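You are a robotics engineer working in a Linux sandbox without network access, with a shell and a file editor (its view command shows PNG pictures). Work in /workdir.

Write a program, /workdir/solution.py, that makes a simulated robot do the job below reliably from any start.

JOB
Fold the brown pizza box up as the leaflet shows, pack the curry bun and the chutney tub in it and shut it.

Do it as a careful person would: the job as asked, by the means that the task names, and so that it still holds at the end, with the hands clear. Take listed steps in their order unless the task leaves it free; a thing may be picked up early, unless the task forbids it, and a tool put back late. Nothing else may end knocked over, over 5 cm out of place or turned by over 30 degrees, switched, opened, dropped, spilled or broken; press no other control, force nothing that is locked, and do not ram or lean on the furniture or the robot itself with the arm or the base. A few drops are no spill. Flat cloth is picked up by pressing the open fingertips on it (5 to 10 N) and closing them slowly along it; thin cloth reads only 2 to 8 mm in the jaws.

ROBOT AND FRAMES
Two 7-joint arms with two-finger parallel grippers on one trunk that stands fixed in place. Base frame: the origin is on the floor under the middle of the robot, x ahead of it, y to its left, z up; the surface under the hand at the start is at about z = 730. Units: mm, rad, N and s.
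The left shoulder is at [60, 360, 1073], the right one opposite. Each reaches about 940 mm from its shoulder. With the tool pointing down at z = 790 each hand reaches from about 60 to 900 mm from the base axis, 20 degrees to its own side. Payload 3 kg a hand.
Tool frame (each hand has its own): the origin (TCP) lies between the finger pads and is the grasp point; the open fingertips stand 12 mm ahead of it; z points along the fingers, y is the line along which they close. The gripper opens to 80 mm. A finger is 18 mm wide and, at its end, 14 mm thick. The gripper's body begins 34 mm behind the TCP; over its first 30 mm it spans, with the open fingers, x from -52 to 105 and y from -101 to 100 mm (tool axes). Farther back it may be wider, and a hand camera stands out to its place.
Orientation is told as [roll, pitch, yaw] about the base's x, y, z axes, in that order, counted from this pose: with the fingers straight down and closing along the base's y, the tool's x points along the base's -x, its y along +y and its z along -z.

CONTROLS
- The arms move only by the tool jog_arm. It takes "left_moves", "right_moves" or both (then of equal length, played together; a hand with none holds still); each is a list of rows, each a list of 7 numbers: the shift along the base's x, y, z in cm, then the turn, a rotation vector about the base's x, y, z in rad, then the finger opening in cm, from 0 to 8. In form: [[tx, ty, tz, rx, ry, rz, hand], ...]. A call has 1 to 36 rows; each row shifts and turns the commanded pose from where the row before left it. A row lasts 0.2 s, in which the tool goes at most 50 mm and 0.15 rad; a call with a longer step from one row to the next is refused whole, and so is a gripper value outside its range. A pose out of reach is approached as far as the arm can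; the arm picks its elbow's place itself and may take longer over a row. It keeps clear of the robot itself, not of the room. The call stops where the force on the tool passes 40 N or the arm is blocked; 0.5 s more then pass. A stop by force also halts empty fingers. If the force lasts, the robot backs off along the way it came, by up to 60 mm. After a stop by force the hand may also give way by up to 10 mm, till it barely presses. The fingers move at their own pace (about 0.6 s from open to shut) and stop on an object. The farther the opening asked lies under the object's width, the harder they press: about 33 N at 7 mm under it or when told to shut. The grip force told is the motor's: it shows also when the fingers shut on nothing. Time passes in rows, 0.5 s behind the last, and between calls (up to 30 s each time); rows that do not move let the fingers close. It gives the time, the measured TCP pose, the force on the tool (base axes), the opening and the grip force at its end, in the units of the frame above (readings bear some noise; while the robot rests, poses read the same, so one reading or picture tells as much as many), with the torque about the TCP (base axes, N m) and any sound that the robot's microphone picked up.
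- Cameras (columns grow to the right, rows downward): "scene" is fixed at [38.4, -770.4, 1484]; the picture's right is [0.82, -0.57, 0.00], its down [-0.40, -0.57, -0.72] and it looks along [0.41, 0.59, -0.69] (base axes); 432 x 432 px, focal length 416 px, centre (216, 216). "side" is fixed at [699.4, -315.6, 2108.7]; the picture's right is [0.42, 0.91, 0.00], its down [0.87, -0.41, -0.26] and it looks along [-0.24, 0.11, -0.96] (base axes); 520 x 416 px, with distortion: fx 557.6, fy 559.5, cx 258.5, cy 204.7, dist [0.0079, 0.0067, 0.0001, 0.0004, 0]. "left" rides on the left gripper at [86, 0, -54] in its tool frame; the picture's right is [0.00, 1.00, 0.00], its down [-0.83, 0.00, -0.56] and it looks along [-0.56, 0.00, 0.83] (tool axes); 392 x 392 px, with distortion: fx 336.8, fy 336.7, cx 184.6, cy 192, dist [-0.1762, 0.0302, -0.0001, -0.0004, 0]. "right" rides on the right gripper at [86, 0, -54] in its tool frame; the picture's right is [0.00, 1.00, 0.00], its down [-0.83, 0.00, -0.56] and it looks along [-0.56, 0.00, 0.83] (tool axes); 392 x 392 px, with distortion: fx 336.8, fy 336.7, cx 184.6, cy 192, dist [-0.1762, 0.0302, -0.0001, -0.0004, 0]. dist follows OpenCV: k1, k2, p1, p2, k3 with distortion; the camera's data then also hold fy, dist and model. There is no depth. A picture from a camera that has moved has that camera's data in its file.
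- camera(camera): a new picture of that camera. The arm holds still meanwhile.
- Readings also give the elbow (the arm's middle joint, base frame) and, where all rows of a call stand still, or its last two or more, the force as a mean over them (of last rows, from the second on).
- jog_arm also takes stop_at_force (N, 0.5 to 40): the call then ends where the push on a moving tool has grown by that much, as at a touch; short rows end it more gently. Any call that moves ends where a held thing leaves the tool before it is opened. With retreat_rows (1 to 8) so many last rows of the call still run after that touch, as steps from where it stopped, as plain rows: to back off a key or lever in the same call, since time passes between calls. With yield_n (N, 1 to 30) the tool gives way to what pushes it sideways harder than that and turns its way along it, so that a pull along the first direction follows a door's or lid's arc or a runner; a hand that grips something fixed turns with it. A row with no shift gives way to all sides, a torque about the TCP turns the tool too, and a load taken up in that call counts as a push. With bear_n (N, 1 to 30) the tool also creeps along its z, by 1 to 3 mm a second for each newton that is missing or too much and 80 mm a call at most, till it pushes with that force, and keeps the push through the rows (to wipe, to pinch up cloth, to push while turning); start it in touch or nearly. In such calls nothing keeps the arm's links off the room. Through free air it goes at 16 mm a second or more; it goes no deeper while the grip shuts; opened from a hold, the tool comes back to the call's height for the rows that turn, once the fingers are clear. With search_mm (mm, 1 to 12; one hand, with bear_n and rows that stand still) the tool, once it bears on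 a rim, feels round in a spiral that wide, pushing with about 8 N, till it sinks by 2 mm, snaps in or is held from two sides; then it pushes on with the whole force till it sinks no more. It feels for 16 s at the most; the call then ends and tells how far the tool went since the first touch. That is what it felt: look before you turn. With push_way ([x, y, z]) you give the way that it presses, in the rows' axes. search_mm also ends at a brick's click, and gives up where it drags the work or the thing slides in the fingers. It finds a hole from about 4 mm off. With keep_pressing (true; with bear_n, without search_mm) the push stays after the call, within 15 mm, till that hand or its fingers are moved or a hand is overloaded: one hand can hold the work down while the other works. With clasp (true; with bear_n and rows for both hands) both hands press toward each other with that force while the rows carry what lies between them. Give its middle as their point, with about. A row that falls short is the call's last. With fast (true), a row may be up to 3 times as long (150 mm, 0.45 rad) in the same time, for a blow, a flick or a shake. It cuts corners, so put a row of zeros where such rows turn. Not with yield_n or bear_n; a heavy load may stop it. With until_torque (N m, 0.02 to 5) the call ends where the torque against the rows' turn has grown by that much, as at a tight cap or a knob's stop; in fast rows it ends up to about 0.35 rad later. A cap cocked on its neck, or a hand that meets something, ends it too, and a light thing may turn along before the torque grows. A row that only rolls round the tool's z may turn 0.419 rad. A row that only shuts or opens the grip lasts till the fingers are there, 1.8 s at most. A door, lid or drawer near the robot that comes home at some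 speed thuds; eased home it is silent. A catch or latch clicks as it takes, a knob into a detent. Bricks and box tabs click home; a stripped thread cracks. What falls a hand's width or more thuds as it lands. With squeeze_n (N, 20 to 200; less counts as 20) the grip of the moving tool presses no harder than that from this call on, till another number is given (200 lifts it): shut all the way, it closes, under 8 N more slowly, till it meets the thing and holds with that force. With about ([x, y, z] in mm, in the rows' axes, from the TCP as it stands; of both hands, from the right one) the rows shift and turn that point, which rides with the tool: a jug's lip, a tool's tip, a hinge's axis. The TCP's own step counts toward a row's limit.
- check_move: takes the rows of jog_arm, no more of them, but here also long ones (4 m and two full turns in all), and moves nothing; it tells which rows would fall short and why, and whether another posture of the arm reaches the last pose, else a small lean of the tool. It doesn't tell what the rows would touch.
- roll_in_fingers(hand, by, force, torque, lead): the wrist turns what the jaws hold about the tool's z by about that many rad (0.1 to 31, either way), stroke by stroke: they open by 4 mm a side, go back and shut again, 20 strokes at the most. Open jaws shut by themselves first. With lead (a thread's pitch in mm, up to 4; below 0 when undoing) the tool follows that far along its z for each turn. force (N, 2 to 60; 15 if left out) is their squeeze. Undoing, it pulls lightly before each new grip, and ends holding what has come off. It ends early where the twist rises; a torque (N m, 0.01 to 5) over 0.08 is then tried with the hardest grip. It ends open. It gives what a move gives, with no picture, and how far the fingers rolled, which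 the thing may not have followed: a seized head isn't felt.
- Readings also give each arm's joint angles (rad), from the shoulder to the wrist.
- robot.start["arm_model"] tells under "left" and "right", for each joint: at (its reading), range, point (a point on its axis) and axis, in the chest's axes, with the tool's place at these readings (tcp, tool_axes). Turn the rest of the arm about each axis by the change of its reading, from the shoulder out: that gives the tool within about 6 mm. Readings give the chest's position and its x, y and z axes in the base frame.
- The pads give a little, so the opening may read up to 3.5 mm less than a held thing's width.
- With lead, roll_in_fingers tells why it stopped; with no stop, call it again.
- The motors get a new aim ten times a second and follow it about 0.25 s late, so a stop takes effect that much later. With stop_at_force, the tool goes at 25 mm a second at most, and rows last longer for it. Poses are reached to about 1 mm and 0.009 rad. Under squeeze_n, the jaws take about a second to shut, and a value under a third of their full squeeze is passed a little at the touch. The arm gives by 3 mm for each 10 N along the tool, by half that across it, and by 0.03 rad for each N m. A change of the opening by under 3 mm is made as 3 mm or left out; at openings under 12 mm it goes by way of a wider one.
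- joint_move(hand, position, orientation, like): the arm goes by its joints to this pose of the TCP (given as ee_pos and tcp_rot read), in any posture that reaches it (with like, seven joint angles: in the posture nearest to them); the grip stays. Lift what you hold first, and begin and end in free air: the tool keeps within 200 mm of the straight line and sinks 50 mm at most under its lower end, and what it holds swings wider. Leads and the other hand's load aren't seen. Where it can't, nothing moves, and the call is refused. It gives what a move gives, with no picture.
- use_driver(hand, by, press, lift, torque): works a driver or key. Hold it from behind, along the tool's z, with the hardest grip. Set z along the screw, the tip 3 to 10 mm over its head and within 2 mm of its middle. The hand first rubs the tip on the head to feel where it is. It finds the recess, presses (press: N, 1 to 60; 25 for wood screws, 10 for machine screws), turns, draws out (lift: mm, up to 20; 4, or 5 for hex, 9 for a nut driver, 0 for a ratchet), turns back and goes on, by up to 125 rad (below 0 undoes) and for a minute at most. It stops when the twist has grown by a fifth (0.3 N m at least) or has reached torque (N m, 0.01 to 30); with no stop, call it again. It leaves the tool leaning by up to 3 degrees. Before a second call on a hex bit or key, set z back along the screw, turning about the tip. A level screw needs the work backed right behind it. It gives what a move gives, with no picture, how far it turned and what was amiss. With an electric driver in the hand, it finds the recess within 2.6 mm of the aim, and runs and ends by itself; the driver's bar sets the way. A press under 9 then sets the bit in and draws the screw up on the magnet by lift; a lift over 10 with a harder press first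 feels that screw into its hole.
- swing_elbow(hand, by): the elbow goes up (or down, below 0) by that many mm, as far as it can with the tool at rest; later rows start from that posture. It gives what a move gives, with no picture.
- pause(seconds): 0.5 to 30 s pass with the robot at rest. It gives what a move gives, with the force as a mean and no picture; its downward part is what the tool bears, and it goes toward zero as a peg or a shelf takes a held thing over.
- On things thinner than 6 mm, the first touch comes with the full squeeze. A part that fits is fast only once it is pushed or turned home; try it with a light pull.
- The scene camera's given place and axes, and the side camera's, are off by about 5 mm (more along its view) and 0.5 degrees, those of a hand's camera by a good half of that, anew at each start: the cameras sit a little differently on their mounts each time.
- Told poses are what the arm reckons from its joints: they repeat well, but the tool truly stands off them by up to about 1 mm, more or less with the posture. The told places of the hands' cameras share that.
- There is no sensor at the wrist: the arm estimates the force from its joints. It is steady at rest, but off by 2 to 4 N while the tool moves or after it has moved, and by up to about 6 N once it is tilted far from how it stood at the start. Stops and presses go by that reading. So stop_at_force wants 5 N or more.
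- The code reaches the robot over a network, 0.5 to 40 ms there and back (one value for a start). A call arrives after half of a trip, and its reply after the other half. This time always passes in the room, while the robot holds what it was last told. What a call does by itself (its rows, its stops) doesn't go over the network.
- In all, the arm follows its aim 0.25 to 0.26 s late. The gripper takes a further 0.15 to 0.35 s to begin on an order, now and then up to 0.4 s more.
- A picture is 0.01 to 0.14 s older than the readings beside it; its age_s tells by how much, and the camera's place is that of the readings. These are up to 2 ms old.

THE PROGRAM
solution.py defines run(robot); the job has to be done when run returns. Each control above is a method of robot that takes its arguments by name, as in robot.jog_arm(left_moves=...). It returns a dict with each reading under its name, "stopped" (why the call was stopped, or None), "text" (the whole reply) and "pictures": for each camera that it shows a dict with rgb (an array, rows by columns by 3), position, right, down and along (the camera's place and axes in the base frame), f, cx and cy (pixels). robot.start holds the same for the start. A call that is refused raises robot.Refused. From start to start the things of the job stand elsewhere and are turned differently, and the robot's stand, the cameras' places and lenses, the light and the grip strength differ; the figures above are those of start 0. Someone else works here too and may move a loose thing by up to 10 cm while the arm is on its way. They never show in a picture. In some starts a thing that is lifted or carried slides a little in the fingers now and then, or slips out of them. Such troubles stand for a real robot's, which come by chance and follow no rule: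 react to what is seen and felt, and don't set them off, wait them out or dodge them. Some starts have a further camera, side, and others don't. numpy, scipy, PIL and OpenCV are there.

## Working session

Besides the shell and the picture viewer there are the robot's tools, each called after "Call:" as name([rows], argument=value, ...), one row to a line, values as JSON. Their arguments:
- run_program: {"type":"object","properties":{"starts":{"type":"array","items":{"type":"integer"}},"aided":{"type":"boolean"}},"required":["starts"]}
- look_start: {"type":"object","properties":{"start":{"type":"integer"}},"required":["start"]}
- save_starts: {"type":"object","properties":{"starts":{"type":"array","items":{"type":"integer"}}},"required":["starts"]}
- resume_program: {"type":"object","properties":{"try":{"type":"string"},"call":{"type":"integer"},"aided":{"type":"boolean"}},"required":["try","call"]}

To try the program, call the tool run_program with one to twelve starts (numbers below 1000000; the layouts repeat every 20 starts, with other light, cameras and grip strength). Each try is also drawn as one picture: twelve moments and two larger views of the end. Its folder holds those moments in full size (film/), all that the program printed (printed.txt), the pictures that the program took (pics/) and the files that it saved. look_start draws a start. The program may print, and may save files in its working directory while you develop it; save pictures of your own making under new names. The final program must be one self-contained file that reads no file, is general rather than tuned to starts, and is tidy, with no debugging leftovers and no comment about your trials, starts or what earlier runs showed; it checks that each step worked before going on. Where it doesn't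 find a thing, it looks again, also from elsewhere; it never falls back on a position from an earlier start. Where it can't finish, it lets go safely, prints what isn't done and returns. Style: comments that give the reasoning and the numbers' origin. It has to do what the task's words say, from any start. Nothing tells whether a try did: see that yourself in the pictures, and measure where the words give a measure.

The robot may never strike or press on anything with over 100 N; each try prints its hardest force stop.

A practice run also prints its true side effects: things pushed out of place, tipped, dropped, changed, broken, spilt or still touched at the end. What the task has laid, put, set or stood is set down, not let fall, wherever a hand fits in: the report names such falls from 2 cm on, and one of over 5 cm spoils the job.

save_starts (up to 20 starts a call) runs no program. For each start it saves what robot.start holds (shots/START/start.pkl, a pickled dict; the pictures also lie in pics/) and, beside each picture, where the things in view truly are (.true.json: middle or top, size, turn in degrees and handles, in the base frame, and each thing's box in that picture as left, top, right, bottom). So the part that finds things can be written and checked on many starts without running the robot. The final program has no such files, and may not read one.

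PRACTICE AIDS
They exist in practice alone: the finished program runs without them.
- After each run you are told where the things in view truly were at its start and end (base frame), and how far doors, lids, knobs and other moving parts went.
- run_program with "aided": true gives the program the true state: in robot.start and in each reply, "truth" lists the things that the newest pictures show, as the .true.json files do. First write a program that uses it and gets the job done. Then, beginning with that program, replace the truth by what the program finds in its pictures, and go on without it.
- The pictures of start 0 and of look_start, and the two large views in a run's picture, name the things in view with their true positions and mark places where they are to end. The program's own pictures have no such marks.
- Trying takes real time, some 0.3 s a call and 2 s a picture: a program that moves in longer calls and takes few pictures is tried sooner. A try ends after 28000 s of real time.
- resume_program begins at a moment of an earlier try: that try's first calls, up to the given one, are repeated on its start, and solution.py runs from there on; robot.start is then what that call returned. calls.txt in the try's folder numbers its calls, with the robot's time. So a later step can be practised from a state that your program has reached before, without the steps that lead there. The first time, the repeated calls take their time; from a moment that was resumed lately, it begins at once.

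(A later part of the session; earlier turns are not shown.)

Call:
run_program(starts=[38,30,20,33,24,35,26,39], aided=true)

```text
start 38: the program ran to its end; ended at 600 s after 326 calls; force stops 2, the hardest at 40 N; side effects: none; picture: runs/089_start38/film.png
truly, at the start (base frame, mm): brown pizza box middle [423.0, 32.0, 732.0], turned -178.0 degrees; curry bun middle [452.0, 289.0, 757.0], turned 120.0 degrees; brown pizza box inside top [423.0, 31.0, 733.0], turned -178.0 degrees; chutney tub middle [547.0, 345.0, 757.0], turned 120.0 degrees; pizza box leaflet middle [665.0, -155.0, 863.0], turned -92.0 degrees; brown pizza box left back ear middle [535.0, -76.0, 731.0], turned to 0.0 degrees (shut 90.0, open 0.0); brown pizza box left side middle [531.0, 37.0, 731.0], turned to 0.0 degrees (shut 90.0, open 0.0); serving board middle [487.0, 310.0, 736.0], turned 120.0 degrees; brown pizza box left lid wing middle [530.0, -188.0, 731.0], turned to 0.0 degrees (shut 90.0, open 0.0); brown pizza box left front ear middle [526.0, 152.0, 732.0], turned to -0.0 degrees (shut 90.0, open 0.0); brown pizza box back wall middle [427.0, -81.0, 731.0], turned to 0.0 degrees (shut 90.0, open 0.0); lunch jar leaflet middle [927.0, 170.0, 863.0], turned -90.0 degrees; brown pizza box inner wall middle [417.0, 195.0, 731.0], turned to -0.0 degrees (shut 90.0, open 0.0); brown pizza box lid middle [432.0, -189.0, 731.0], turned to 0.0 degrees (shut 90.0, open 0.0); brown pizza box wall top middle [418.0, 171.0, 732.0], turned to -0.0 degrees (shut 90.0, open 0.0); hand mill leaflet middle [927.0, -270.0, 863.0], turned -90.0 degrees
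truly, at the end (base frame, mm): brown pizza box middle [413.0, 3.0, 732.0], turned -180.0 degrees; curry bun middle [456.0, 292.0, 757.0], turned 121.0 degrees; brown pizza box inside top [413.0, 1.0, 733.0], turned -180.0 degrees; chutney tub middle [550.0, 347.0, 756.0], turned 121.0 degrees; brown pizza box back wall middle [413.0, -110.0, 732.0], turned to -0.0 degrees (shut 90.0, open 0.0); brown pizza box left back ear middle [476.0, -82.0, 753.0], turned to 96.8 degrees (shut 90.0, open 0.0); brown pizza box right back ear middle [350.0, -82.0, 753.0], turned to 96.8 degrees (shut 90.0, open 0.0); brown pizza box lid flap middle [413.0, -322.0, 732.0], turned to 1.2 degrees (shut 90.0, open 0.0); brown pizza box lid middle [413.0, -218.0, 731.0], turned to 0.0 degrees (shut 90.0, open 0.0); brown pizza box left lid wing middle [494.0, -221.0, 748.0], turned to 95.4 degrees (shut 90.0, open 0.0); brown pizza box right lid wing middle [333.0, -221.0, 748.0], turned to 97.7 degrees (shut 90.0, open 0.0); brown pizza box left side middle [500.0, 3.0, 753.0], turned to 88.6 degrees (shut 90.0, open 0.0); brown pizza box right side middle [326.0, 3.0, 753.0], turned to 88.8 degrees (shut 90.0, open 0.0); pizza box leaflet middle [665.0, -155.0, 863.0], turned -92.0 degrees; brown pizza box wall top middle [413.0, 92.0, 775.0], turned to 82.5 degrees (shut 90.0, open 0.0); brown pizza box inner wall middle [413.0, 88.0, 754.0], turned to 96.5 degrees (shut 90.0, open 0.0)
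truly, parts that move: brown pizza box left back ear turns from 90 (shut) to 0 (open) degrees: 0 at the start, 0 to 163.4 on the way, 96.8 at the end; brown pizza box left side turns from 90 (shut) to 0 (open) degrees: 0 at the start, 0 to 116.5 on the way, 88.6 at the end; brown pizza box left lid wing turns from 90 (shut) to 0 (open) degrees: 0 at the start, 0 to 159 on the way, 95.4 at the end; brown pizza box left front ear turns from 90 (shut) to 0 (open) degrees: -0 at the start, -0 to 110.4 on the way, 89.5 at the end; brown pizza box back wall turns from 90 (shut) to 0 (open) degrees: 0 at the start, -0.1 to 0.5 on the way, -0 at the end; brown pizza box inner wall turns from 90 (shut) to 0 (open) degrees: -0 at the start, -0.1 to 109 on the way, 96.5 at the end; brown pizza box lid turns from 90 (shut) to 0 (open) degrees: 0 at the start, -0.5 to 0.2 on the way, 0 at the end; brown pizza box wall top turns from 90 (shut) to 0 (open) degrees: -0 at the start, -0.1 to 97.7 on the way, 82.5 at the end
Could not fold the flap: stopped in row 7 (right hand): the arm was blocked; the commanded pose is now the measured one
Could not fold the flap: stopped in row 7 (right hand): the force on the tool passed its limit at 40 N (the readings are from after the stop); the commanded pose is now the measured one
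Could not fold the flap: stopped in row 7 (right hand): the force on the tool passed its limit at 40 N (the readings are from after the stop); the commanded pose is now the measured one
Not done: fold the flap; raise back wall and lid; pack the curry bun; pack the chutney tub; shut the box

start 30: the program ran to its end; ended at 889 s after 522 calls; force stops 2, the hardest at 40 N; side effects: none; picture: runs/089_start30/film.png
truly, at the start (base frame, mm): brown pizza box middle [353.0, -227.0, 731.0], turned -177.0 degrees; curry bun middle [443.0, 68.0, 757.0], turned -122.0 degrees; brown pizza box inside top [353.0, -229.0, 733.0], turned -177.0 degrees; chutney tub middle [349.0, 126.0, 756.0], turned -122.0 degrees; serving board middle [409.0, 89.0, 736.0], turned -122.0 degrees; brown pizza box left front ear middle [454.0, -106.0, 731.0], turned to -0.0 degrees (shut 90.0, open 0.0); brown pizza box inner wall middle [344.0, -65.0, 731.0], turned to 0.0 degrees (shut 90.0, open 0.0); brown pizza box left back ear middle [467.0, -333.0, 731.0], turned to 0.0 degrees (shut 90.0, open 0.0); brown pizza box back wall middle [359.0, -340.0, 731.0], turned to -0.0 degrees (shut 90.0, open 0.0); brown pizza box wall top middle [345.0, -89.0, 731.0], turned to 0.0 degrees (shut 90.0, open 0.0); brown pizza box left side middle [461.0, -221.0, 731.0], turned to 0.0 degrees (shut 90.0, open 0.0); brown pizza box front wall middle [346.0, -114.0, 731.0], turned to -0.0 degrees (shut 90.0, open 0.0); brown pizza box left lid wing middle [464.0, -445.0, 731.0], turned to 0.0 degrees (shut 90.0, open 0.0); brown pizza box lid middle [365.0, -448.0, 731.0], turned to 0.0 degrees (shut 90.0, open 0.0); pizza box leaflet middle [675.0, -271.0, 863.0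], turned -92.0 degrees; brown pizza box right back ear middle [251.0, -346.0, 731.0], turned to 0.0 degrees (shut 90.0, open 0.0)
truly, at the end (base frame, mm): brown pizza box middle [387.0, -131.0, 732.0], turned -180.0 degrees; curry bun middle [443.0, 68.0, 757.0], turned -122.0 degrees; brown pizza box inside top [387.0, -132.0, 733.0], turned -180.0 degrees; chutney tub middle [349.0, 126.0, 756.0], turned -122.0 degrees; brown pizza box back wall middle [388.0, -244.0, 732.0], turned to -0.0 degrees (shut 90.0, open 0.0); brown pizza box left back ear middle [450.0, -215.0, 753.0], turned to 97.1 degrees (shut 90.0, open 0.0); brown pizza box right back ear middle [325.0, -217.0, 753.0], turned to 94.7 degrees (shut 90.0, open 0.0); brown pizza box lid middle [389.0, -352.0, 731.0], turned to 0.0 degrees (shut 90.0, open 0.0); brown pizza box left lid wing middle [469.0, -354.0, 748.0], turned to 97.0 degrees (shut 90.0, open 0.0); brown pizza box right lid wing middle [309.0, -355.0, 748.0], turned to 99.5 degrees (shut 90.0, open 0.0); brown pizza box left side middle [474.0, -130.0, 753.0], turned to 88.7 degrees (shut 90.0, open 0.0); brown pizza box right side middle [300.0, -131.0, 753.0], turned to 88.7 degrees (shut 90.0, open 0.0); brown pizza box lid flap middle [389.0, -455.0, 732.0], turned to 1.2 degrees (shut 90.0, open 0.0); brown pizza box wall top middle [386.0, -42.0, 775.0], turned to 84.2 degrees (shut 90.0, open 0.0); brown pizza box inner wall middle [386.0, -46.0, 754.0], turned to 94.8 degrees (shut 90.0, open 0.0); brown pizza box front wall middle [386.0, -39.0, 753.0], turned to 89.3 degrees (shut 90.0, open 0.0)
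truly, parts that move: brown pizza box left front ear turns from 90 (shut) to 0 (open) degrees: -0 at the start, -0 to 108.3 on the way, 89.5 at the end; brown pizza box inner wall turns from 90 (shut) to 0 (open) degrees: 0 at the start, 0 to 108.6 on the way, 94.8 at the end; brown pizza box left back ear turns from 90 (shut) to 0 (open) degrees: 0 at the start, 0 to 164.4 on the way, 97.1 at the end; brown pizza box back wall turns from 90 (shut) to 0 (open) degrees: -0 at the start, -0.2 to 0.4 on the way, -0 at the end; brown pizza box wall top turns from 90 (shut) to 0 (open) degrees: 0 at the start, 0 to 97.2 on the way, 84.2 at the end; brown pizza box left side turns from 90 (shut) to 0 (open) degrees: 0 at the start, 0 to 115.5 on the way, 88.7 at the end; brown pizza box front wall turns from 90 (shut) to 0 (open) degrees: -0 at the start, -0 to 97.7 on the way, 89.3 at the end; brown pizza box left lid wing turns from 90 (shut) to 0 (open) degrees: 0 at the start, 0 to 162 on the way, 97 at the end
Could not fold the front wall up: stopped in row 1 (left hand): the force on the tool passed its limit at 40 N (the readings are from after the stop); the commanded pose is now the measured one
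Could not fold the flap: stopped in row 6 (right hand): the force on the tool passed its limit at 40 N (the readings are from after the stop); the commanded pose is now the measured one
Could not fold the flap: its edge does not come off the table
Could not fold the flap: its edge does not come off the table
Not done: fold the flap; raise back wall and lid; pack the curry bun; pack the chutney tub; shut the box

start 20: the program ran to its end; ended at 501 s after 295 calls; force stops 3, the hardest at 42 N; side effects: none; picture: runs/089_start20/film.png
truly, at the start (base frame, mm): brown pizza box middle [393.0, -231.0, 731.0], turned -177.0 degrees; curry bun middle [467.0, 179.0, 757.0], turned 24.0 degrees; brown pizza box inside top [393.0, -233.0, 733.0], turned -177.0 degrees; chutney tub middle [511.0, 78.0, 756.0], turned 24.0 degrees; brown pizza box left back ear middle [507.0, -338.0, 731.0], turned to 0.0 degrees (shut 90.0, open 0.0); brown pizza box left side middle [501.0, -226.0, 731.0], turned to 0.0 degrees (shut 90.0, open 0.0); brown pizza box back wall middle [399.0, -344.0, 731.0], turned to -0.0 degrees (shut 90.0, open 0.0); brown pizza box left lid wing middle [503.0, -450.0, 731.0], turned to 0.0 degrees (shut 90.0, open 0.0); pizza box leaflet middle [713.0, -348.0, 863.0], turned -89.0 degrees; brown pizza box lid middle [405.0, -452.0, 731.0], turned to 0.0 degrees (shut 90.0, open 0.0); brown pizza box left front ear middle [494.0, -110.0, 731.0], turned to -0.0 degrees (shut 90.0, open 0.0); brown pizza box right back ear middle [291.0, -350.0, 731.0], turned to 0.0 degrees (shut 90.0, open 0.0); serving board middle [483.0, 142.0, 736.0], turned 24.0 degrees; brown pizza box right side middle [285.0, -237.0, 731.0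], turned to 0.0 degrees (shut 90.0, open 0.0); brown pizza box front wall middle [387.0, -118.0, 731.0], turned to -0.0 degrees (shut 90.0, open 0.0); brown pizza box wall top middle [385.0, -93.0, 731.0], turned to 0.0 degrees (shut 90.0, open 0.0)
truly, at the end (base frame, mm): brown pizza box middle [397.0, -121.0, 732.0], turned -180.0 degrees; curry bun middle [467.0, 179.0, 757.0], turned 24.0 degrees; brown pizza box inside top [397.0, -123.0, 733.0], turned -180.0 degrees; chutney tub middle [511.0, 78.0, 756.0], turned 24.0 degrees; brown pizza box right back ear middle [335.0, -207.0, 753.0], turned to 96.0 degrees (shut 90.0, open 0.0); brown pizza box lid flap middle [398.0, -446.0, 732.0], turned to 0.3 degrees (shut 90.0, open 0.0); brown pizza box back wall middle [398.0, -234.0, 732.0], turned to -0.0 degrees (shut 90.0, open 0.0); brown pizza box lid middle [398.0, -342.0, 731.0], turned to 0.0 degrees (shut 90.0, open 0.0); brown pizza box right side middle [311.0, -121.0, 753.0], turned to 89.1 degrees (shut 90.0, open 0.0); brown pizza box right lid wing middle [299.0, -345.0, 732.0], turned to 0.5 degrees (shut 90.0, open 0.0); brown pizza box left back ear middle [460.0, -207.0, 753.0], turned to 95.1 degrees (shut 90.0, open 0.0); brown pizza box left lid wing middle [496.0, -345.0, 732.0], turned to 0.2 degrees (shut 90.0, open 0.0); brown pizza box left side middle [484.0, -121.0, 753.0], turned to 88.7 degrees (shut 90.0, open 0.0); brown pizza box right front ear middle [338.0, -33.0, 753.0], turned to 89.5 degrees (shut 90.0, open 0.0); brown pizza box wall top middle [397.0, -33.0, 775.0], turned to 83.3 degrees (shut 90.0, open 0.0); brown pizza box inner wall middle [397.0, -36.0, 754.0], turned to 95.7 degrees (shut 90.0, open 0.0)
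truly, parts that move: brown pizza box left back ear turns from 90 (shut) to 0 (open) degrees: 0 at the start, 0 to 160.6 on the way, 95.1 at the end; brown pizza box left side turns from 90 (shut) to 0 (open) degrees: 0 at the start, 0 to 116.4 on the way, 88.7 at the end; brown pizza box back wall turns from 90 (shut) to 0 (open) degrees: -0 at the start, -0.3 to 0.5 on the way, -0 at the end; brown pizza box left lid wing turns from 90 (shut) to 0 (open) degrees: 0 at the start, 0 to 0.2 on the way, 0.2 at the end; brown pizza box lid turns from 90 (shut) to 0 (open) degrees: 0 at the start, -0.5 to 0.2 on the way, 0 at the end; brown pizza box left front ear turns from 90 (shut) to 0 (open) degrees: -0 at the start, -0 to 112.8 on the way, 89.5 at the end; brown pizza box right back ear turns from 90 (shut) to 0 (open) degrees: 0 at the start, 0 to 162.3 on the way, 96 at the end; brown pizza box right side turns from 90 (shut) to 0 (open) degrees: 0 at the start, 0 to 116.1 on the way, 89.1 at the end
Could not fold the near wing: stopped in row 11 (left hand): the force on the tool passed its limit at 40 N (the readings are from after the stop); the commanded pose is now the measured one
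Could not fold the near wing: stopped in row 11 (left hand): the force on the tool passed its limit at 42 N (the readings are from after the stop); the commanded pose is now the measured one
Could not fold the near wing: stopped in row 11 (left hand): the force on the tool passed its limit at 40 N (the readings are from after the stop); the commanded pose is now the measured one
Not done: fold the near wing; fold the far wing; fold the flap; raise back wall and lid; pack the curry bun; pack the chutney tub; shut the box

start 33: the program ran to its end; ended at 804 s after 473 calls; force stops 1, the hardest at 40 N; side effects: none; picture: runs/089_start33/film.png
truly, at the start (base frame, mm): brown pizza box middle [510.0, -41.0, 731.0], turned 143.0 degrees; curry bun middle [637.0, 252.0, 757.0], turned -71.0 degrees; brown pizza box inside top [509.0, -42.0, 733.0], turned 143.0 degrees; chutney tub middle [533.0, 215.0, 756.0], turned -71.0 degrees; pizza box leaflet middle [807.0, -156.0, 863.0], turned -87.0 degrees; brown pizza box left side middle [596.0, -107.0, 731.0], turned to 0.0 degrees (shut 90.0, open 0.0); brown pizza box left back ear middle [527.0, -196.0, 731.0], turned to 0.0 degrees (shut 90.0, open 0.0); serving board middle [599.0, 238.0, 736.0], turned -71.0 degrees; brown pizza box left front ear middle [666.0, -15.0, 731.0], turned to -0.0 degrees (shut 90.0, open 0.0); brown pizza box back wall middle [441.0, -131.0, 731.0], turned to -0.0 degrees (shut 90.0, open 0.0); brown pizza box front wall middle [579.0, 49.0, 731.0], turned to -0.0 degrees (shut 90.0, open 0.0); brown pizza box left lid wing middle [452.0, -279.0, 731.0], turned to 0.0 degrees (shut 90.0, open 0.0); brown pizza box wall top middle [594.0, 69.0,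 731.0], turned to -0.0 degrees (shut 90.0, open 0.0); brown pizza box inner wall middle [609.0, 88.0, 731.0], turned to 0.0 degrees (shut 90.0, open 0.0); brown pizza box right front ear middle [494.0, 116.0, 731.0], turned to 0.0 degrees (shut 90.0, open 0.0); brown pizza box lid middle [375.0, -217.0, 731.0], turned to -0.0 degrees (shut 90.0, open 0.0)
truly, at the end (base frame, mm): brown pizza box middle [443.0, -54.0, 732.0], turned -178.0 degrees; curry bun middle [637.0, 252.0, 757.0], turned -71.0 degrees; brown pizza box inside top [443.0, -56.0, 733.0], turned -178.0 degrees; chutney tub middle [533.0, 215.0, 756.0], turned -71.0 degrees; brown pizza box back wall middle [446.0, -167.0, 732.0], turned to -0.0 degrees (shut 90.0, open 0.0); brown pizza box left back ear middle [515.0, -138.0, 759.0], turned to 96.5 degrees (shut 90.0, open 0.0); brown pizza box right back ear middle [375.0, -142.0, 759.0], turned to 94.6 degrees (shut 90.0, open 0.0); brown pizza box lid middle [449.0, -275.0, 731.0], turned to 0.0 degrees (shut 90.0, open 0.0); brown pizza box left lid wing middle [530.0, -276.0, 748.0], turned to 94.2 degrees (shut 90.0, open 0.0); brown pizza box right lid wing middle [369.0, -280.0, 748.0], turned to 98.8 degrees (shut 90.0, open 0.0); brown pizza box left side middle [536.0, -52.0, 752.0], turned to 72.7 degrees (shut 90.0, open 0.0); brown pizza box right side middle [350.0, -57.0, 752.0], turned to 72.2 degrees (shut 90.0, open 0.0); brown pizza box lid flap middle [451.0, -379.0, 732.0], turned to 1.2 degrees (shut 90.0, open 0.0); brown pizza box inner wall middle [440.0, 49.0, 781.0], turned to 54.0 degrees (shut 90.0, open 0.0); brown pizza box left front ear middle [508.0, 44.0, 760.0], turned to 72.0 degrees (shut 90.0, open 0.0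); brown pizza box right front ear middle [372.0, 40.0, 760.0], turned to 72.7 degrees (shut 90.0, open 0.0)
truly, parts that move: brown pizza box left side turns from 90 (shut) to 0 (open) degrees: 0 at the start, 0 to 114.2 on the way, 72.7 at the end; brown pizza box left back ear turns from 90 (shut) to 0 (open) degrees: 0 at the start, 0 to 163.3 on the way, 96.5 at the end; brown pizza box left front ear turns from 90 (shut) to 0 (open) degrees: -0 at the start, -0 to 109.3 on the way, 72 at the end; brown pizza box back wall turns from 90 (shut) to 0 (open) degrees: -0 at the start, -0.2 to 0.4 on the way, -0 at the end; brown pizza box front wall turns from 90 (shut) to 0 (open) degrees: -0 at the start, -0 to 97.7 on the way, 45.9 at the end; brown pizza box left lid wing turns from 90 (shut) to 0 (open) degrees: 0 at the start, 0 to 157.4 on the way, 94.2 at the end; brown pizza box wall top turns from 90 (shut) to 0 (open) degrees: -0 at the start, -0 to 97.3 on the way, 46.8 at the end; brown pizza box inner wall turns from 90 (shut) to 0 (open) degrees: 0 at the start, 0 to 108.5 on the way, 54 at the end
Could not fold the flap: its edge does not come off the table
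Could not fold the flap: stopped in row 7 (right hand): the force on the tool passed its limit at 40 N (the readings are from after the stop); the commanded pose is now the measured one
Could not fold the flap: its edge does not come off the table
Not done: fold the flap; raise back wall and lid; pack the curry bun; pack the chutney tub; shut the box

start 24: the program ran to its end; ended at 285 s after 167 calls; force stops 4, the hardest at 40 N; side effects: none; picture: runs/089_start24/film.png
truly, at the start (base frame, mm): brown pizza box middle [441.0, -192.0, 731.0], turned 177.0 degrees; curry bun middle [603.0, 105.0, 757.0], turned 141.0 degrees; brown pizza box inside top [441.0, -194.0, 733.0], turned 177.0 degrees; chutney tub middle [672.0, 191.0, 756.0], turned 141.0 degrees; brown pizza box left lid wing middle [528.0, -421.0, 731.0], turned to 0.0 degrees (shut 90.0, open 0.0); brown pizza box left back ear middle [543.0, -310.0, 731.0], turned to 0.0 degrees (shut 90.0, open 0.0); pizza box leaflet middle [787.0, -308.0, 863.0], turned -98.0 degrees; brown pizza box lid middle [430.0, -413.0, 731.0], turned to 0.0 degrees (shut 90.0, open 0.0); brown pizza box back wall middle [435.0, -305.0, 731.0], turned to -0.0 degrees (shut 90.0, open 0.0); serving board middle [628.0, 136.0, 736.0], turned 141.0 degrees; brown pizza box lid flap middle [424.0, -517.0, 731.0], turned to 0.0 degrees (shut 90.0, open 0.0); brown pizza box left side middle [549.0, -198.0, 731.0], turned to 0.0 degrees (shut 90.0, open 0.0); brown pizza box right lid wing middle [331.0, -411.0, 731.0], turned to 0.0 degrees (shut 90.0, open 0.0); brown pizza box right back ear middle [327.0, -299.0, 731.0], turned to 0.0 degrees (shut 90.0, open 0.0); brown pizza box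 inner wall middle [449.0, -30.0, 731.0], turned to 0.0 degrees (shut 90.0, open 0.0); brown pizza box left front ear middle [554.0, -82.0, 731.0], turned to -0.0 degrees (shut 90.0, open 0.0)
truly, at the end (base frame, mm): brown pizza box middle [442.0, -210.0, 731.0], turned -179.0 degrees; curry bun middle [603.0, 105.0, 757.0], turned 141.0 degrees; brown pizza box inside top [442.0, -211.0, 733.0], turned -179.0 degrees; brown pizza box left back ear middle [516.0, -303.0, 760.0], turned to 75.3 degrees (shut 90.0, open 0.0); brown pizza box right back ear middle [370.0, -305.0, 760.0], turned to 74.6 degrees (shut 90.0, open 0.0); brown pizza box back wall middle [444.0, -323.0, 732.0], turned to 0.3 degrees (shut 90.0, open 0.0); brown pizza box inner wall middle [440.0, -47.0, 733.0], turned to 0.6 degrees (shut 90.0, open 0.0); brown pizza box wall top middle [440.0, -71.0, 732.0], turned to 0.5 degrees (shut 90.0, open 0.0); brown pizza box lid middle [445.0, -431.0, 732.0], turned to -0.3 degrees (shut 90.0, open 0.0); brown pizza box left side middle [537.0, -208.0, 752.0], turned to 68.5 degrees (shut 90.0, open 0.0); brown pizza box right side middle [347.0, -211.0, 751.0], turned to 66.7 degrees (shut 90.0, open 0.0); brown pizza box front wall middle [441.0, -96.0, 732.0], turned to 1.0 degrees (shut 90.0, open 0.0); brown pizza box right front ear middle [366.0, -106.0, 760.0], turned to 52.8 degrees (shut 90.0, open 0.0); brown pizza box left front ear middle [515.0, -104.0, 760.0], turned to 53.7 degrees (shut 90.0, open 0.0); brown pizza box left lid wing middle [544.0, -432.0, 732.0], turned to 0.0 degrees (shut 90.0, open 0.0); brown pizza box right lid wing middle [346.0, -435.0, 732.0], turned to 0.0 degrees (shut 90.0, open 0.0)
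truly, parts that move: brown pizza box left lid wing turns from 90 (shut) to 0 (open) degrees: 0 at the start, 0 to 0 on the way, 0 at the end; brown pizza box left back ear turns from 90 (shut) to 0 (open) degrees: 0 at the start, 0 to 149.9 on the way, 75.3 at the end; brown pizza box lid turns from 90 (shut) to 0 (open) degrees: 0 at the start, -0.5 to 0.1 on the way, -0.3 at the end; brown pizza box back wall turns from 90 (shut) to 0 (open) degrees: -0 at the start, -0.2 to 0.4 on the way, 0.3 at the end; brown pizza box lid flap turns from 90 (shut) to 0 (open) degrees: 0 at the start, 0 to 0 on the way, 0 at the end; brown pizza box left side turns from 90 (shut) to 0 (open) degrees: 0 at the start, 0 to 119.2 on the way, 68.5 at the end; brown pizza box right lid wing turns from 90 (shut) to 0 (open) degrees: 0 at the start, 0 to 0 on the way, 0 at the end; brown pizza box right back ear turns from 90 (shut) to 0 (open) degrees: 0 at the start, 0 to 149.4 on the way, 74.6 at the end
Could not fold the front wall up: stopped in row 11 (left hand): the force on the tool passed its limit at 40 N (the readings are from after the stop); the commanded pose is now the measured one
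A hand could not draw back: stopped in row 1 (left hand): the force on the tool passed its limit at 40 N (the readings are from after the stop); the commanded pose is now the measured one
Could not fold the front wall up: stopped in row 11 (left hand): the force on the tool passed its limit at 40 N (the readings are from after the stop); the commanded pose is now the measured one
Could not fold the front wall up: stopped in row 6 (left hand): the force on the tool passed its limit at 40 N (the readings are from after the stop); the commanded pose is now the measured one
Not done: fold the front wall up; lock the inner wall; set the back ears; bring the lid within reach; fold the near wing; fold the far wing; fold the flap; raise back wall and lid; pack the curry bun; pack the chutney tub; shut the box

start 35: the program ran to its end; ended at 894 s after 533 calls; force stops 2, the hardest at 40 N; side effects: none; picture: runs/089_start35/film.png
truly, at the start (base frame, mm): brown pizza box middle [417.0, -201.0, 731.0], turned -174.0 degrees; curry bun middle [332.0, 136.0, 757.0], turned 100.0 degrees; brown pizza box inside top [417.0, -202.0, 733.0], turned -174.0 degrees; chutney tub middle [441.0, 156.0, 756.0], turned 100.0 degrees; pizza box leaflet middle [673.0, -322.0, 863.0], turned -95.0 degrees; serving board middle [372.0, 143.0, 736.0], turned 100.0 degrees; brown pizza box left side middle [525.0, -189.0, 731.0], turned to 0.0 degrees (shut 90.0, open 0.0); brown pizza box left back ear middle [536.0, -301.0, 731.0], turned to 0.0 degrees (shut 90.0, open 0.0); brown pizza box left front ear middle [512.0, -75.0, 731.0], turned to -0.0 degrees (shut 90.0, open 0.0); brown pizza box back wall middle [429.0, -313.0, 731.0], turned to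 -0.0 degrees (shut 90.0, open 0.0); brown pizza box inner wall middle [400.0, -39.0, 731.0], turned to 0.0 degrees (shut 90.0, open 0.0); brown pizza box front wall middle [405.0, -88.0, 731.0], turned to -0.0 degrees (shut 90.0, open 0.0); brown pizza box left lid wing middle [539.0, -413.0, 731.0], turned to 0.0 degrees (shut 90.0, open 0.0); brown pizza box wall top middle [403.0, -63.0, 731.0], turned to -0.0 degrees (shut 90.0, open 0.0); brown pizza box lid middle [440.0, -421.0, 731.0], turned to 0.0 degrees (shut 90.0, open 0.0); brown pizza box right side middle [310.0, -212.0, 731.0], turned to 0.0 degrees (shut 90.0, open 0.0)
truly, at the end (base frame, mm): brown pizza box middle [424.0, -76.0, 732.0], turned 180.0 degrees; curry bun middle [332.0, 136.0, 757.0], turned 100.0 degrees; brown pizza box inside top [424.0, -78.0, 733.0], turned 180.0 degrees; chutney tub middle [441.0, 156.0, 756.0], turned 100.0 degrees; brown pizza box back wall middle [423.0, -189.0, 732.0], turned to -0.0 degrees (shut 90.0, open 0.0); brown pizza box left back ear middle [486.0, -162.0, 753.0], turned to 96.1 degrees (shut 90.0, open 0.0); brown pizza box right back ear middle [361.0, -161.0, 753.0], turned to 96.4 degrees (shut 90.0, open 0.0); brown pizza box lid flap middle [422.0, -401.0, 732.0], turned to 1.3 degrees (shut 90.0, open 0.0); brown pizza box lid middle [423.0, -297.0, 731.0], turned to 0.0 degrees (shut 90.0, open 0.0); brown pizza box left lid wing middle [503.0, -301.0, 748.0], turned to 96.0 degrees (shut 90.0, open 0.0); brown pizza box right lid wing middle [343.0, -300.0, 748.0], turned to 96.5 degrees (shut 90.0, open 0.0); brown pizza box left side middle [511.0, -77.0, 753.0], turned to 88.7 degrees (shut 90.0, open 0.0); brown pizza box right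 side middle [337.0, -76.0, 753.0], turned to 88.7 degrees (shut 90.0, open 0.0); brown pizza box wall top middle [424.0, 12.0, 775.0], turned to 83.5 degrees (shut 90.0, open 0.0); brown pizza box inner wall middle [424.0, 9.0, 754.0], turned to 95.4 degrees (shut 90.0, open 0.0); brown pizza box front wall middle [424.0, 16.0, 753.0], turned to 89.3 degrees (shut 90.0, open 0.0)
truly, parts that move: brown pizza box left side turns from 90 (shut) to 0 (open) degrees: 0 at the start, 0 to 112.5 on the way, 88.7 at the end; brown pizza box left back ear turns from 90 (shut) to 0 (open) degrees: 0 at the start, 0 to 162.1 on the way, 96.1 at the end; brown pizza box left front ear turns from 90 (shut) to 0 (open) degrees: -0 at the start, -0 to 110.7 on the way, 89.5 at the end; brown pizza box back wall turns from 90 (shut) to 0 (open) degrees: -0 at the start, -0.7 to 0.4 on the way, -0 at the end; brown pizza box inner wall turns from 90 (shut) to 0 (open) degrees: 0 at the start, 0 to 108.4 on the way, 95.4 at the end; brown pizza box front wall turns from 90 (shut) to 0 (open) degrees: -0 at the start, -0 to 99.5 on the way, 89.3 at the end; brown pizza box left lid wing turns from 90 (shut) to 0 (open) degrees: 0 at the start, 0 to 160.2 on the way, 96 at the end; brown pizza box wall top turns from 90 (shut) to 0 (open) degrees: -0 at the start, -0 to 97.3 on the way, 83.5 at the end
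Could not fold the back ears in: right hand out of reach, approached as far as the arm can: row 5 (row 5: the arm would meet the robot's body; short by 8.0 mm and 0.017 rad)
Could not fold the flap: stopped in row 7 (right hand): the force on the tool passed its limit at 40 N (the readings are from after the stop); the commanded pose is now the measured one
Could not fold the flap: its edge does not come off the table
Could not fold the flap: stopped in row 7 (right hand): the force on the tool passed its limit at 40 N (the readings are from after the stop); the commanded pose is now the measured one
Not done: fold the flap; raise back wall and lid; pack the curry bun; pack the chutney tub; shut the box

start 26: the program ran to its end; ended at 843 s after 499 calls; force stops 1, the hardest at 40 N; side effects: none; picture: runs/089_start26/film.png
truly, at the start (base frame, mm): brown pizza box middle [565.0, -227.0, 731.0], turned 141.0 degrees; curry bun middle [608.0, 188.0, 757.0], turned 1.0 degrees; brown pizza box inside top [564.0, -229.0, 733.0], turned 141.0 degrees; chutney tub middle [610.0, 78.0, 756.0], turned 1.0 degrees; serving board middle [609.0, 148.0, 736.0], turned 1.0 degrees; brown pizza box left back ear middle [580.0, -383.0, 731.0], turned to 0.0 degrees (shut 90.0, open 0.0); brown pizza box back wall middle [495.0, -316.0, 731.0], turned to -0.0 degrees (shut 90.0, open 0.0); brown pizza box left lid wing middle [503.0, -464.0, 731.0], turned to 0.0 degrees (shut 90.0, open 0.0); brown pizza box lid middle [428.0, -400.0, 731.0], turned to -0.0 degrees (shut 90.0, open 0.0); brown pizza box left side middle [650.0, -295.0, 731.0], turned to 0.0 degrees (shut 90.0, open 0.0); brown pizza box right back ear middle [411.0, -248.0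, 731.0], turned to 0.0 degrees (shut 90.0, open 0.0); brown pizza box right lid wing middle [349.0, -341.0, 731.0], turned to 0.0 degrees (shut 90.0, open 0.0); brown pizza box lid flap middle [363.0, -481.0, 731.0], turned to 0.0 degrees (shut 90.0, open 0.0); brown pizza box right front ear middle [553.0, -70.0, 731.0], turned to 0.0 degrees (shut 90.0, open 0.0); brown pizza box right side middle [481.0, -160.0, 731.0], turned to 0.0 degrees (shut 90.0, open 0.0); brown pizza box front wall middle [636.0, -139.0, 731.0], turned to -0.0 degrees (shut 90.0, open 0.0)
truly, at the end (base frame, mm): brown pizza box middle [491.0, -55.0, 732.0], turned 180.0 degrees; curry bun middle [608.0, 189.0, 757.0], turned 1.0 degrees; brown pizza box inside top [491.0, -57.0, 733.0], turned 180.0 degrees; chutney tub middle [609.0, 79.0, 756.0], turned 1.0 degrees; brown pizza box back wall middle [491.0, -169.0, 732.0], turned to -0.0 degrees (shut 90.0, open 0.0); brown pizza box right back ear middle [428.0, -141.0, 753.0], turned to 94.6 degrees (shut 90.0, open 0.0); brown pizza box left back ear middle [554.0, -141.0, 753.0], turned to 96.6 degrees (shut 90.0, open 0.0); brown pizza box lid middle [491.0, -277.0, 731.0], turned to 0.0 degrees (shut 90.0, open 0.0); brown pizza box right lid wing middle [411.0, -279.0, 748.0], turned to 98.2 degrees (shut 90.0, open 0.0); brown pizza box left lid wing middle [572.0, -280.0, 748.0], turned to 92.9 degrees (shut 90.0, open 0.0); brown pizza box right side middle [404.0, -55.0, 753.0], turned to 88.7 degrees (shut 90.0, open 0.0); brown pizza box left side middle [578.0, -56.0, 753.0], turned to 88.7 degrees (shut 90.0, open 0.0); brown pizza box lid flap middle [490.0, -380.0, 732.0], turned to 1.3 degrees (shut 90.0, open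 0.0); brown pizza box wall top middle [492.0, 33.0, 775.0], turned to 83.7 degrees (shut 90.0, open 0.0); brown pizza box inner wall middle [491.0, 29.0, 754.0], turned to 95.3 degrees (shut 90.0, open 0.0); brown pizza box front wall middle [492.0, 36.0, 753.0], turned to 89.3 degrees (shut 90.0, open 0.0)
truly, parts that move: brown pizza box left back ear turns from 90 (shut) to 0 (open) degrees: 0 at the start, 0 to 163.1 on the way, 96.6 at the end; brown pizza box back wall turns from 90 (shut) to 0 (open) degrees: -0 at the start, -0.3 to 0.4 on the way, -0 at the end; brown pizza box left lid wing turns from 90 (shut) to 0 (open) degrees: 0 at the start, 0 to 155.3 on the way, 92.9 at the end; brown pizza box lid turns from 90 (shut) to 0 (open) degrees: -0 at the start, -0.5 to 0.2 on the way, 0 at the end; brown pizza box left side turns from 90 (shut) to 0 (open) degrees: 0 at the start, 0 to 116.2 on the way, 88.7 at the end; brown pizza box right back ear turns from 90 (shut) to 0 (open) degrees: 0 at the start, 0 to 160 on the way, 94.6 at the end; brown pizza box right lid wing turns from 90 (shut) to 0 (open) degrees: 0 at the start, 0 to 164 on the way, 98.2 at the end; brown pizza box lid flap turns from 90 (shut) to 0 (open) degrees: 0 at the start, 0 to 1.4 on the way, 1.3 at the end
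Could not fold the front wall up: stopped in row 1 (left hand): the force on the tool passed its limit at 40 N (the readings are from after the stop); the commanded pose is now the measured one
Could not fold the flap: its edge does not come off the table
Could not fold the flap: its edge does not come off the table
Could not fold the flap: its edge does not come off the table
Not done: fold the flap; raise back wall and lid; pack the curry bun; pack the chutney tub; shut the box

start 39: the program ran to its end; ended at 271 s after 135 calls; force stops 0; side effects: none; picture: runs/089_start39/film.png
truly, at the start (base frame, mm): brown pizza box middle [424.0, -155.0, 731.0], turned -152.0 degrees; curry bun middle [518.0, 104.0, 757.0], turned -110.0 degrees; brown pizza box inside top [425.0, -157.0, 733.0], turned -152.0 degrees; chutney tub middle [414.0, 142.0, 756.0], turned -110.0 degrees; brown pizza box back wall middle [478.0, -255.0, 731.0], turned to -0.0 degrees (shut 90.0, open 0.0); brown pizza box left back ear middle [573.0, -203.0, 731.0], turned to 0.0 degrees (shut 90.0, open 0.0); brown pizza box lid middle [529.0, -350.0, 731.0], turned to 0.0 degrees (shut 90.0, open 0.0); brown pizza box right back ear middle [383.0, -305.0, 731.0], turned to 0.0 degrees (shut 90.0, open 0.0); brown pizza box left lid wing middle [617.0, -305.0, 731.0], turned to 0.0 degrees (shut 90.0, open 0.0); brown pizza box left side middle [519.0, -104.0, 731.0], turned to 0.0 degrees (shut 90.0, open 0.0); brown pizza box right lid wing middle [444.0, -399.0, 731.0], turned to 0.0 degrees (shut 90.0, open 0.0); brown pizza box right side middle [329.0, -207.0, 731.0], turned to 0.0 degrees (shut 90.0, open 0.0); serving board middle [480.0, 118.0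, 736.0], turned -110.0 degrees; pizza box leaflet middle [762.0, -167.0, 863.0], turned -89.0 degrees; brown pizza box lid flap middle [578.0, -441.0, 731.0], turned to 0.0 degrees (shut 90.0, open 0.0); brown pizza box front wall middle [370.0, -55.0, 731.0], turned to -0.0 degrees (shut 90.0, open 0.0)
truly, at the end (base frame, mm): brown pizza box middle [436.0, -190.0, 731.0], turned -178.0 degrees; curry bun middle [518.0, 104.0, 757.0], turned -110.0 degrees; brown pizza box inside top [436.0, -192.0, 733.0], turned -178.0 degrees; chutney tub middle [414.0, 142.0, 756.0], turned -110.0 degrees; brown pizza box back wall middle [441.0, -304.0, 732.0], turned to 0.2 degrees (shut 90.0, open 0.0); brown pizza box left back ear middle [535.0, -299.0, 751.0], turned to 0.3 degrees (shut 90.0, open 0.0); brown pizza box right back ear middle [347.0, -307.0, 751.0], turned to 0.3 degrees (shut 90.0, open 0.0); brown pizza box left front ear middle [526.0, -71.0, 752.0], turned to 0.2 degrees (shut 90.0, open 0.0); brown pizza box left side middle [531.0, -187.0, 752.0], turned to 68.6 degrees (shut 90.0, open 0.0); brown pizza box right side middle [342.0, -194.0, 752.0], turned to 67.5 degrees (shut 90.0, open 0.0); brown pizza box lid middle [445.0, -412.0, 732.0], turned to -0.2 degrees (shut 90.0, open 0.0); brown pizza box inner wall middle [430.0, -28.0, 732.0], turned to -0.0 degrees (shut 90.0, open 0.0); brown pizza box wall top middle [431.0, -52.0, 732.0], turned to -0.0 degrees (shut 90.0, open 0.0); brown pizza box front wall middle [432.0, -77.0, 732.0], turned to 0.2 degrees (shut 90.0, open 0.0); brown pizza box left lid wing middle [544.0, -410.0, 732.0], turned to 0.0 degrees (shut 90.0, open 0.0); brown pizza box right lid wing middle [347.0, -419.0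, 732.0], turned to 0.1 degrees (shut 90.0, open 0.0)
truly, parts that move: brown pizza box back wall turns from 90 (shut) to 0 (open) degrees: -0 at the start, -0.2 to 0.4 on the way, 0.2 at the end; brown pizza box left back ear turns from 90 (shut) to 0 (open) degrees: 0 at the start, 0 to 0.3 on the way, 0.3 at the end; brown pizza box lid turns from 90 (shut) to 0 (open) degrees: 0 at the start, -0.4 to 0.1 on the way, -0.2 at the end; brown pizza box right back ear turns from 90 (shut) to 0 (open) degrees: 0 at the start, 0 to 0.3 on the way, 0.3 at the end; brown pizza box left lid wing turns from 90 (shut) to 0 (open) degrees: 0 at the start, 0 to 0 on the way, 0 at the end; brown pizza box left side turns from 90 (shut) to 0 (open) degrees: 0 at the start, 0 to 116.3 on the way, 68.6 at the end; brown pizza box right lid wing turns from 90 (shut) to 0 (open) degrees: 0 at the start, 0 to 0.1 on the way, 0.1 at the end; brown pizza box right side turns from 90 (shut) to 0 (open) degrees: 0 at the start, 0 to 114.8 on the way, 67.5 at the end
Could not fold the far side up: it does not stay up
Could not fold the far side up: it does not stay up
Could not fold the far side up: it does not stay up
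Not done: fold the far side up; fold the back ears in; fold the front ears in; fold the front wall up; lock the inner wall; set the back ears; bring the lid within reach; fold the near wing; fold the far wing; fold the flap; raise back wall and lid; pack the curry bun; pack the chutney tub; shut the box
```

```bash
cd /workdir; tail -qn1 runs/089*/log.txt | tr '\n' ' '; echo; for s in 38 30 20 33 24 35 26 39; do echo -n "$s: "; awk '/^==/{printf " | %s %s", $4, $5} /drag_up/{n++; if (n%5==1) printf " d"} /^!!/{printf " !"}' runs/089_start$s/log.txt; echo; done; f() { ./lg 089_start$1 | sed -n "/== $2/,/== $3/p" | sed -E 's/stopped in //; s/\(the readings.*//; s/the force on the tool passed its limit at/F/' | grep -vE "^\[[0-9]+\] (look_from|rise|go_home|take_posture|lift|descend|press|hold|release|find_again)[^S]*$|^!!" | cut -c1-150 | head -$4; }; f 26 "fold the flap" xx 14; f 38 "fold the flap" xx 12;  f 24 "fold the front wall" xx 22
```

```text
real time 1128 s real time 579 s real time 1825 s real time 2014 s real time 1739 s real time 2056 s real time 1365 s real time 551 s 
38:  | blank t=0 | near side d | blank to | far side d d | back ears | front ears | front wall d d | inner wall | back ears | lid within | near wing d | far wing d | flap t=514 ! d ! d !
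30:  | blank t=0 | near side d | blank to | far side d | back ears | front ears | front wall d ! d d d d d | inner wall | back ears | lid within | near wing d | far wing d | flap t=579 d d d d d ! d d d d d d ! d d d d d d !
20:  | blank t=0 | near side d d | blank to | far side d d | back ears | front ears | front wall d d | inner wall | back ears | lid within | near wing d ! d ! d !
33:  | blank t=0 | near side d d | blank to | far side d | back ears | front ears | front wall d d | inner wall | back ears | lid within | near wing d | far wing d | flap t=499 d d d d d d ! d d d d d d ! d d d d d d !
24:  | blank t=0 | near side d | blank to | far side d | back ears | front ears | front wall d ! ! d !
35:  | blank t=0 | near side d d d | blank to | far side d d d | back ears ! | front ears | front wall d d d | inner wall | back ears | lid within | near wing d d | far wing d d | flap t=637 d d d d d d ! d d d d d d ! d d !
26:  | blank t=0 | near side d | blank to | far side d | back ears | front ears | front wall d ! d d | inner wall | back ears | lid within | near wing d | far wing d | flap t=527 d d d d d d ! d d d d d d ! d d d d d d !
39:  | blank t=0 | near side d d | blank to | far side d ! ! !
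== fold the flap t=527 elbows [array([ 324.,  243., 1226.]), array([ 233., -582., 1239.])]
    fit 0.82 0.5s err(-0.6 -0.2 -0.0) Rbe 105/95
[294] drag_up L(1.1 -187.1 3.2) F(-5 5 26) R(0.3 -357.3 0.7) F(-0 -2 8)
[295] drag_up L(1.8 -186.9 3.1) F(-4 7 27) R(0.6 -351.8 0.8) F(-2 -21 10)
[296] drag_up L(2.0 -186.1 3.1) F(-4 10 27) R(0.8 -351.2 0.7) F(-1 -26 10) box<488 -55 732 0/0>
[297] drag_up L(2.7 -186.2 3.2) F(-2 8 27) R(0.4 -331.5 21.2) F(1 -1 1)
[298] drag_up L(2.7 -186.2 3.2) F(-2 7 27) R(-0.3 -361.2 35.4) F(1 1 0)
    fit 0.96 0.2s err(0.4 -1.1 -0.2) Rbe 105/95 fl 2/1
[303] drag_up L(-0.5 -184.8 3.2) F(-1 6 26) R(-0.2 -357.5 0.7) F(1 -2 6)
[304] drag_up L(-0.5 -184.8 3.2) F(-0 6 26) R(0.2 -349.8 0.9) F(-0 -17 10)
[305] drag_up L(-0.4 -184.3 3.2) F(-1 8 27) R(0.3 -349.2 0.5) F(-1 -23 10)
[306] drag_up L(-0.1 -184.0 3.1) F(-1 8 27) R(-0.6 -330.8 21.3) F(3 -1 1) box<490 -55 732 0/0>
[307] drag_up L(-0.1 -184.2 3.1) F(-0 8 26) R(0.1 -361.3 35.6) F(1 1 1)
    fit 0.99 0.3s err(-0.0 -1.4 -0.2) Rbe 105/95 fl 2/1
== fold the flap t=514 elbows [array([ 290.,  296., 1296.]), array([ 223., -610., 1205.])]
    fit 0.89 0.4s err(0.1 -1.5 0.2) Lbe 104/97 Rbe 114/97
[275] descend R(0.4 -359.6 48.5) F(-0 0 3) ELBOW -645 STOP row 7 (right hand): the arm was blocked; the commanded pose is now the measured one | the r
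[276] open_up R(0.2 -359.1 48.2) F(1 -1 2) | the right forearm leant on something, up to 17 N
    fit 0.95 0.5s err(1.3 -0.0 0.0) Lbe 104/97 Rbe 114/97
    fit 0.87 0.5s err(0.3 -1.2 0.2) Lbe 104/97 Rbe 114/97
[295] drag_up R(0.2 -356.9 0.9) F(2 2 0) g3.9/4.9N STOP row 7 (right hand): F 40 N 
[296] open_up R(-0.1 -356.9 1.0) F(3 2 -0)
    fit 0.95 0.4s err(0.5 -0.5 0.1) Lbe 104/97 Rbe 114/97
    fit 0.88 0.4s err(0.2 -1.1 0.1) Lbe 104/97 Rbe 115/97
[315] drag_up L(0.5 -186.2 2.8) F(-4 7 27) R(-0.1 -358.0 0.9) F(-1 1 11)
[316] drag_up L(0.5 -186.2 2.8) F(-4 7 27) R(0.8 -350.4 0.6) F(0 -18 10)
== fold the front wall up t=206 elbows [array([ 267.,  311., 1321.]), array([ 254., -551., 1253.])]
[115] drag_up L(-0.2 198.2 0.7) F(-0 2 7) R(0.1 -63.8 3.2) F(-2 -3 30)
[116] drag_up L(1.3 190.7 0.9) F(0 1 -1) g8.9/2.5N STOP row 11 (left hand): F 40 N 
[117] open_up L(-0.6 190.0 3.1) F(1 0 0) STOP row 1 (left hand): F 40 N 
[118] open_up L(0.6 190.4 2.9) F(1 -0 -0) box<441 -208 731 1/0>
    fit 0.89 0.3s err(-0.6 -0.1 -0.3)
    fit 0.91 0.3s err(-0.1 0.5 -0.1)
[136] drag_up L(0.2 197.7 0.7) F(0 1 7) R(0.3 -64.1 3.0) F(-4 -4 30)
[137] drag_up L(2.0 190.0 0.7) F(0 -0 1) STOP row 11 (left hand): F 40 N 
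    fit 0.89 0.3s err(0.1 -0.7 -0.2)
    fit 0.91 0.4s err(0.6 -0.4 -0.1)
[155] drag_up L(0.3 198.7 0.7) F(-2 2 6) R(-0.0 -63.5 3.1) F(-4 -3 28)
[156] drag_up L(1.2 191.0 0.8) F(-2 22 9) R(0.5 -64.4 3.0) F(-3 -5 28) box<442 -210 731 1/0>
[157] drag_up L(1.3 190.7 0.8) F(-2 21 9) R(0.6 -64.6 3.0) F(-3 -6 28)
[158] drag_up L(0.7 155.7 65.4) F(0 0 0) R(0.8 -64.7 3.0) F(-3 -5 28)
[159] drag_up L(0.1 202.0 36.4) F(0 -0 -0) R(0.8 -64.6 3.0) F(-3 -6 29)
    fit 0.93 0.2s err(0.5 -0.5 0.0) fw 0/1
[164] drag_up L(1.7 198.0 0.7) F(1 1 1) STOP row 6 (left hand): F 40 N 
[165] open_up L(0.9 198.1 0.9) F(0 0 1)
real time 579 s
```

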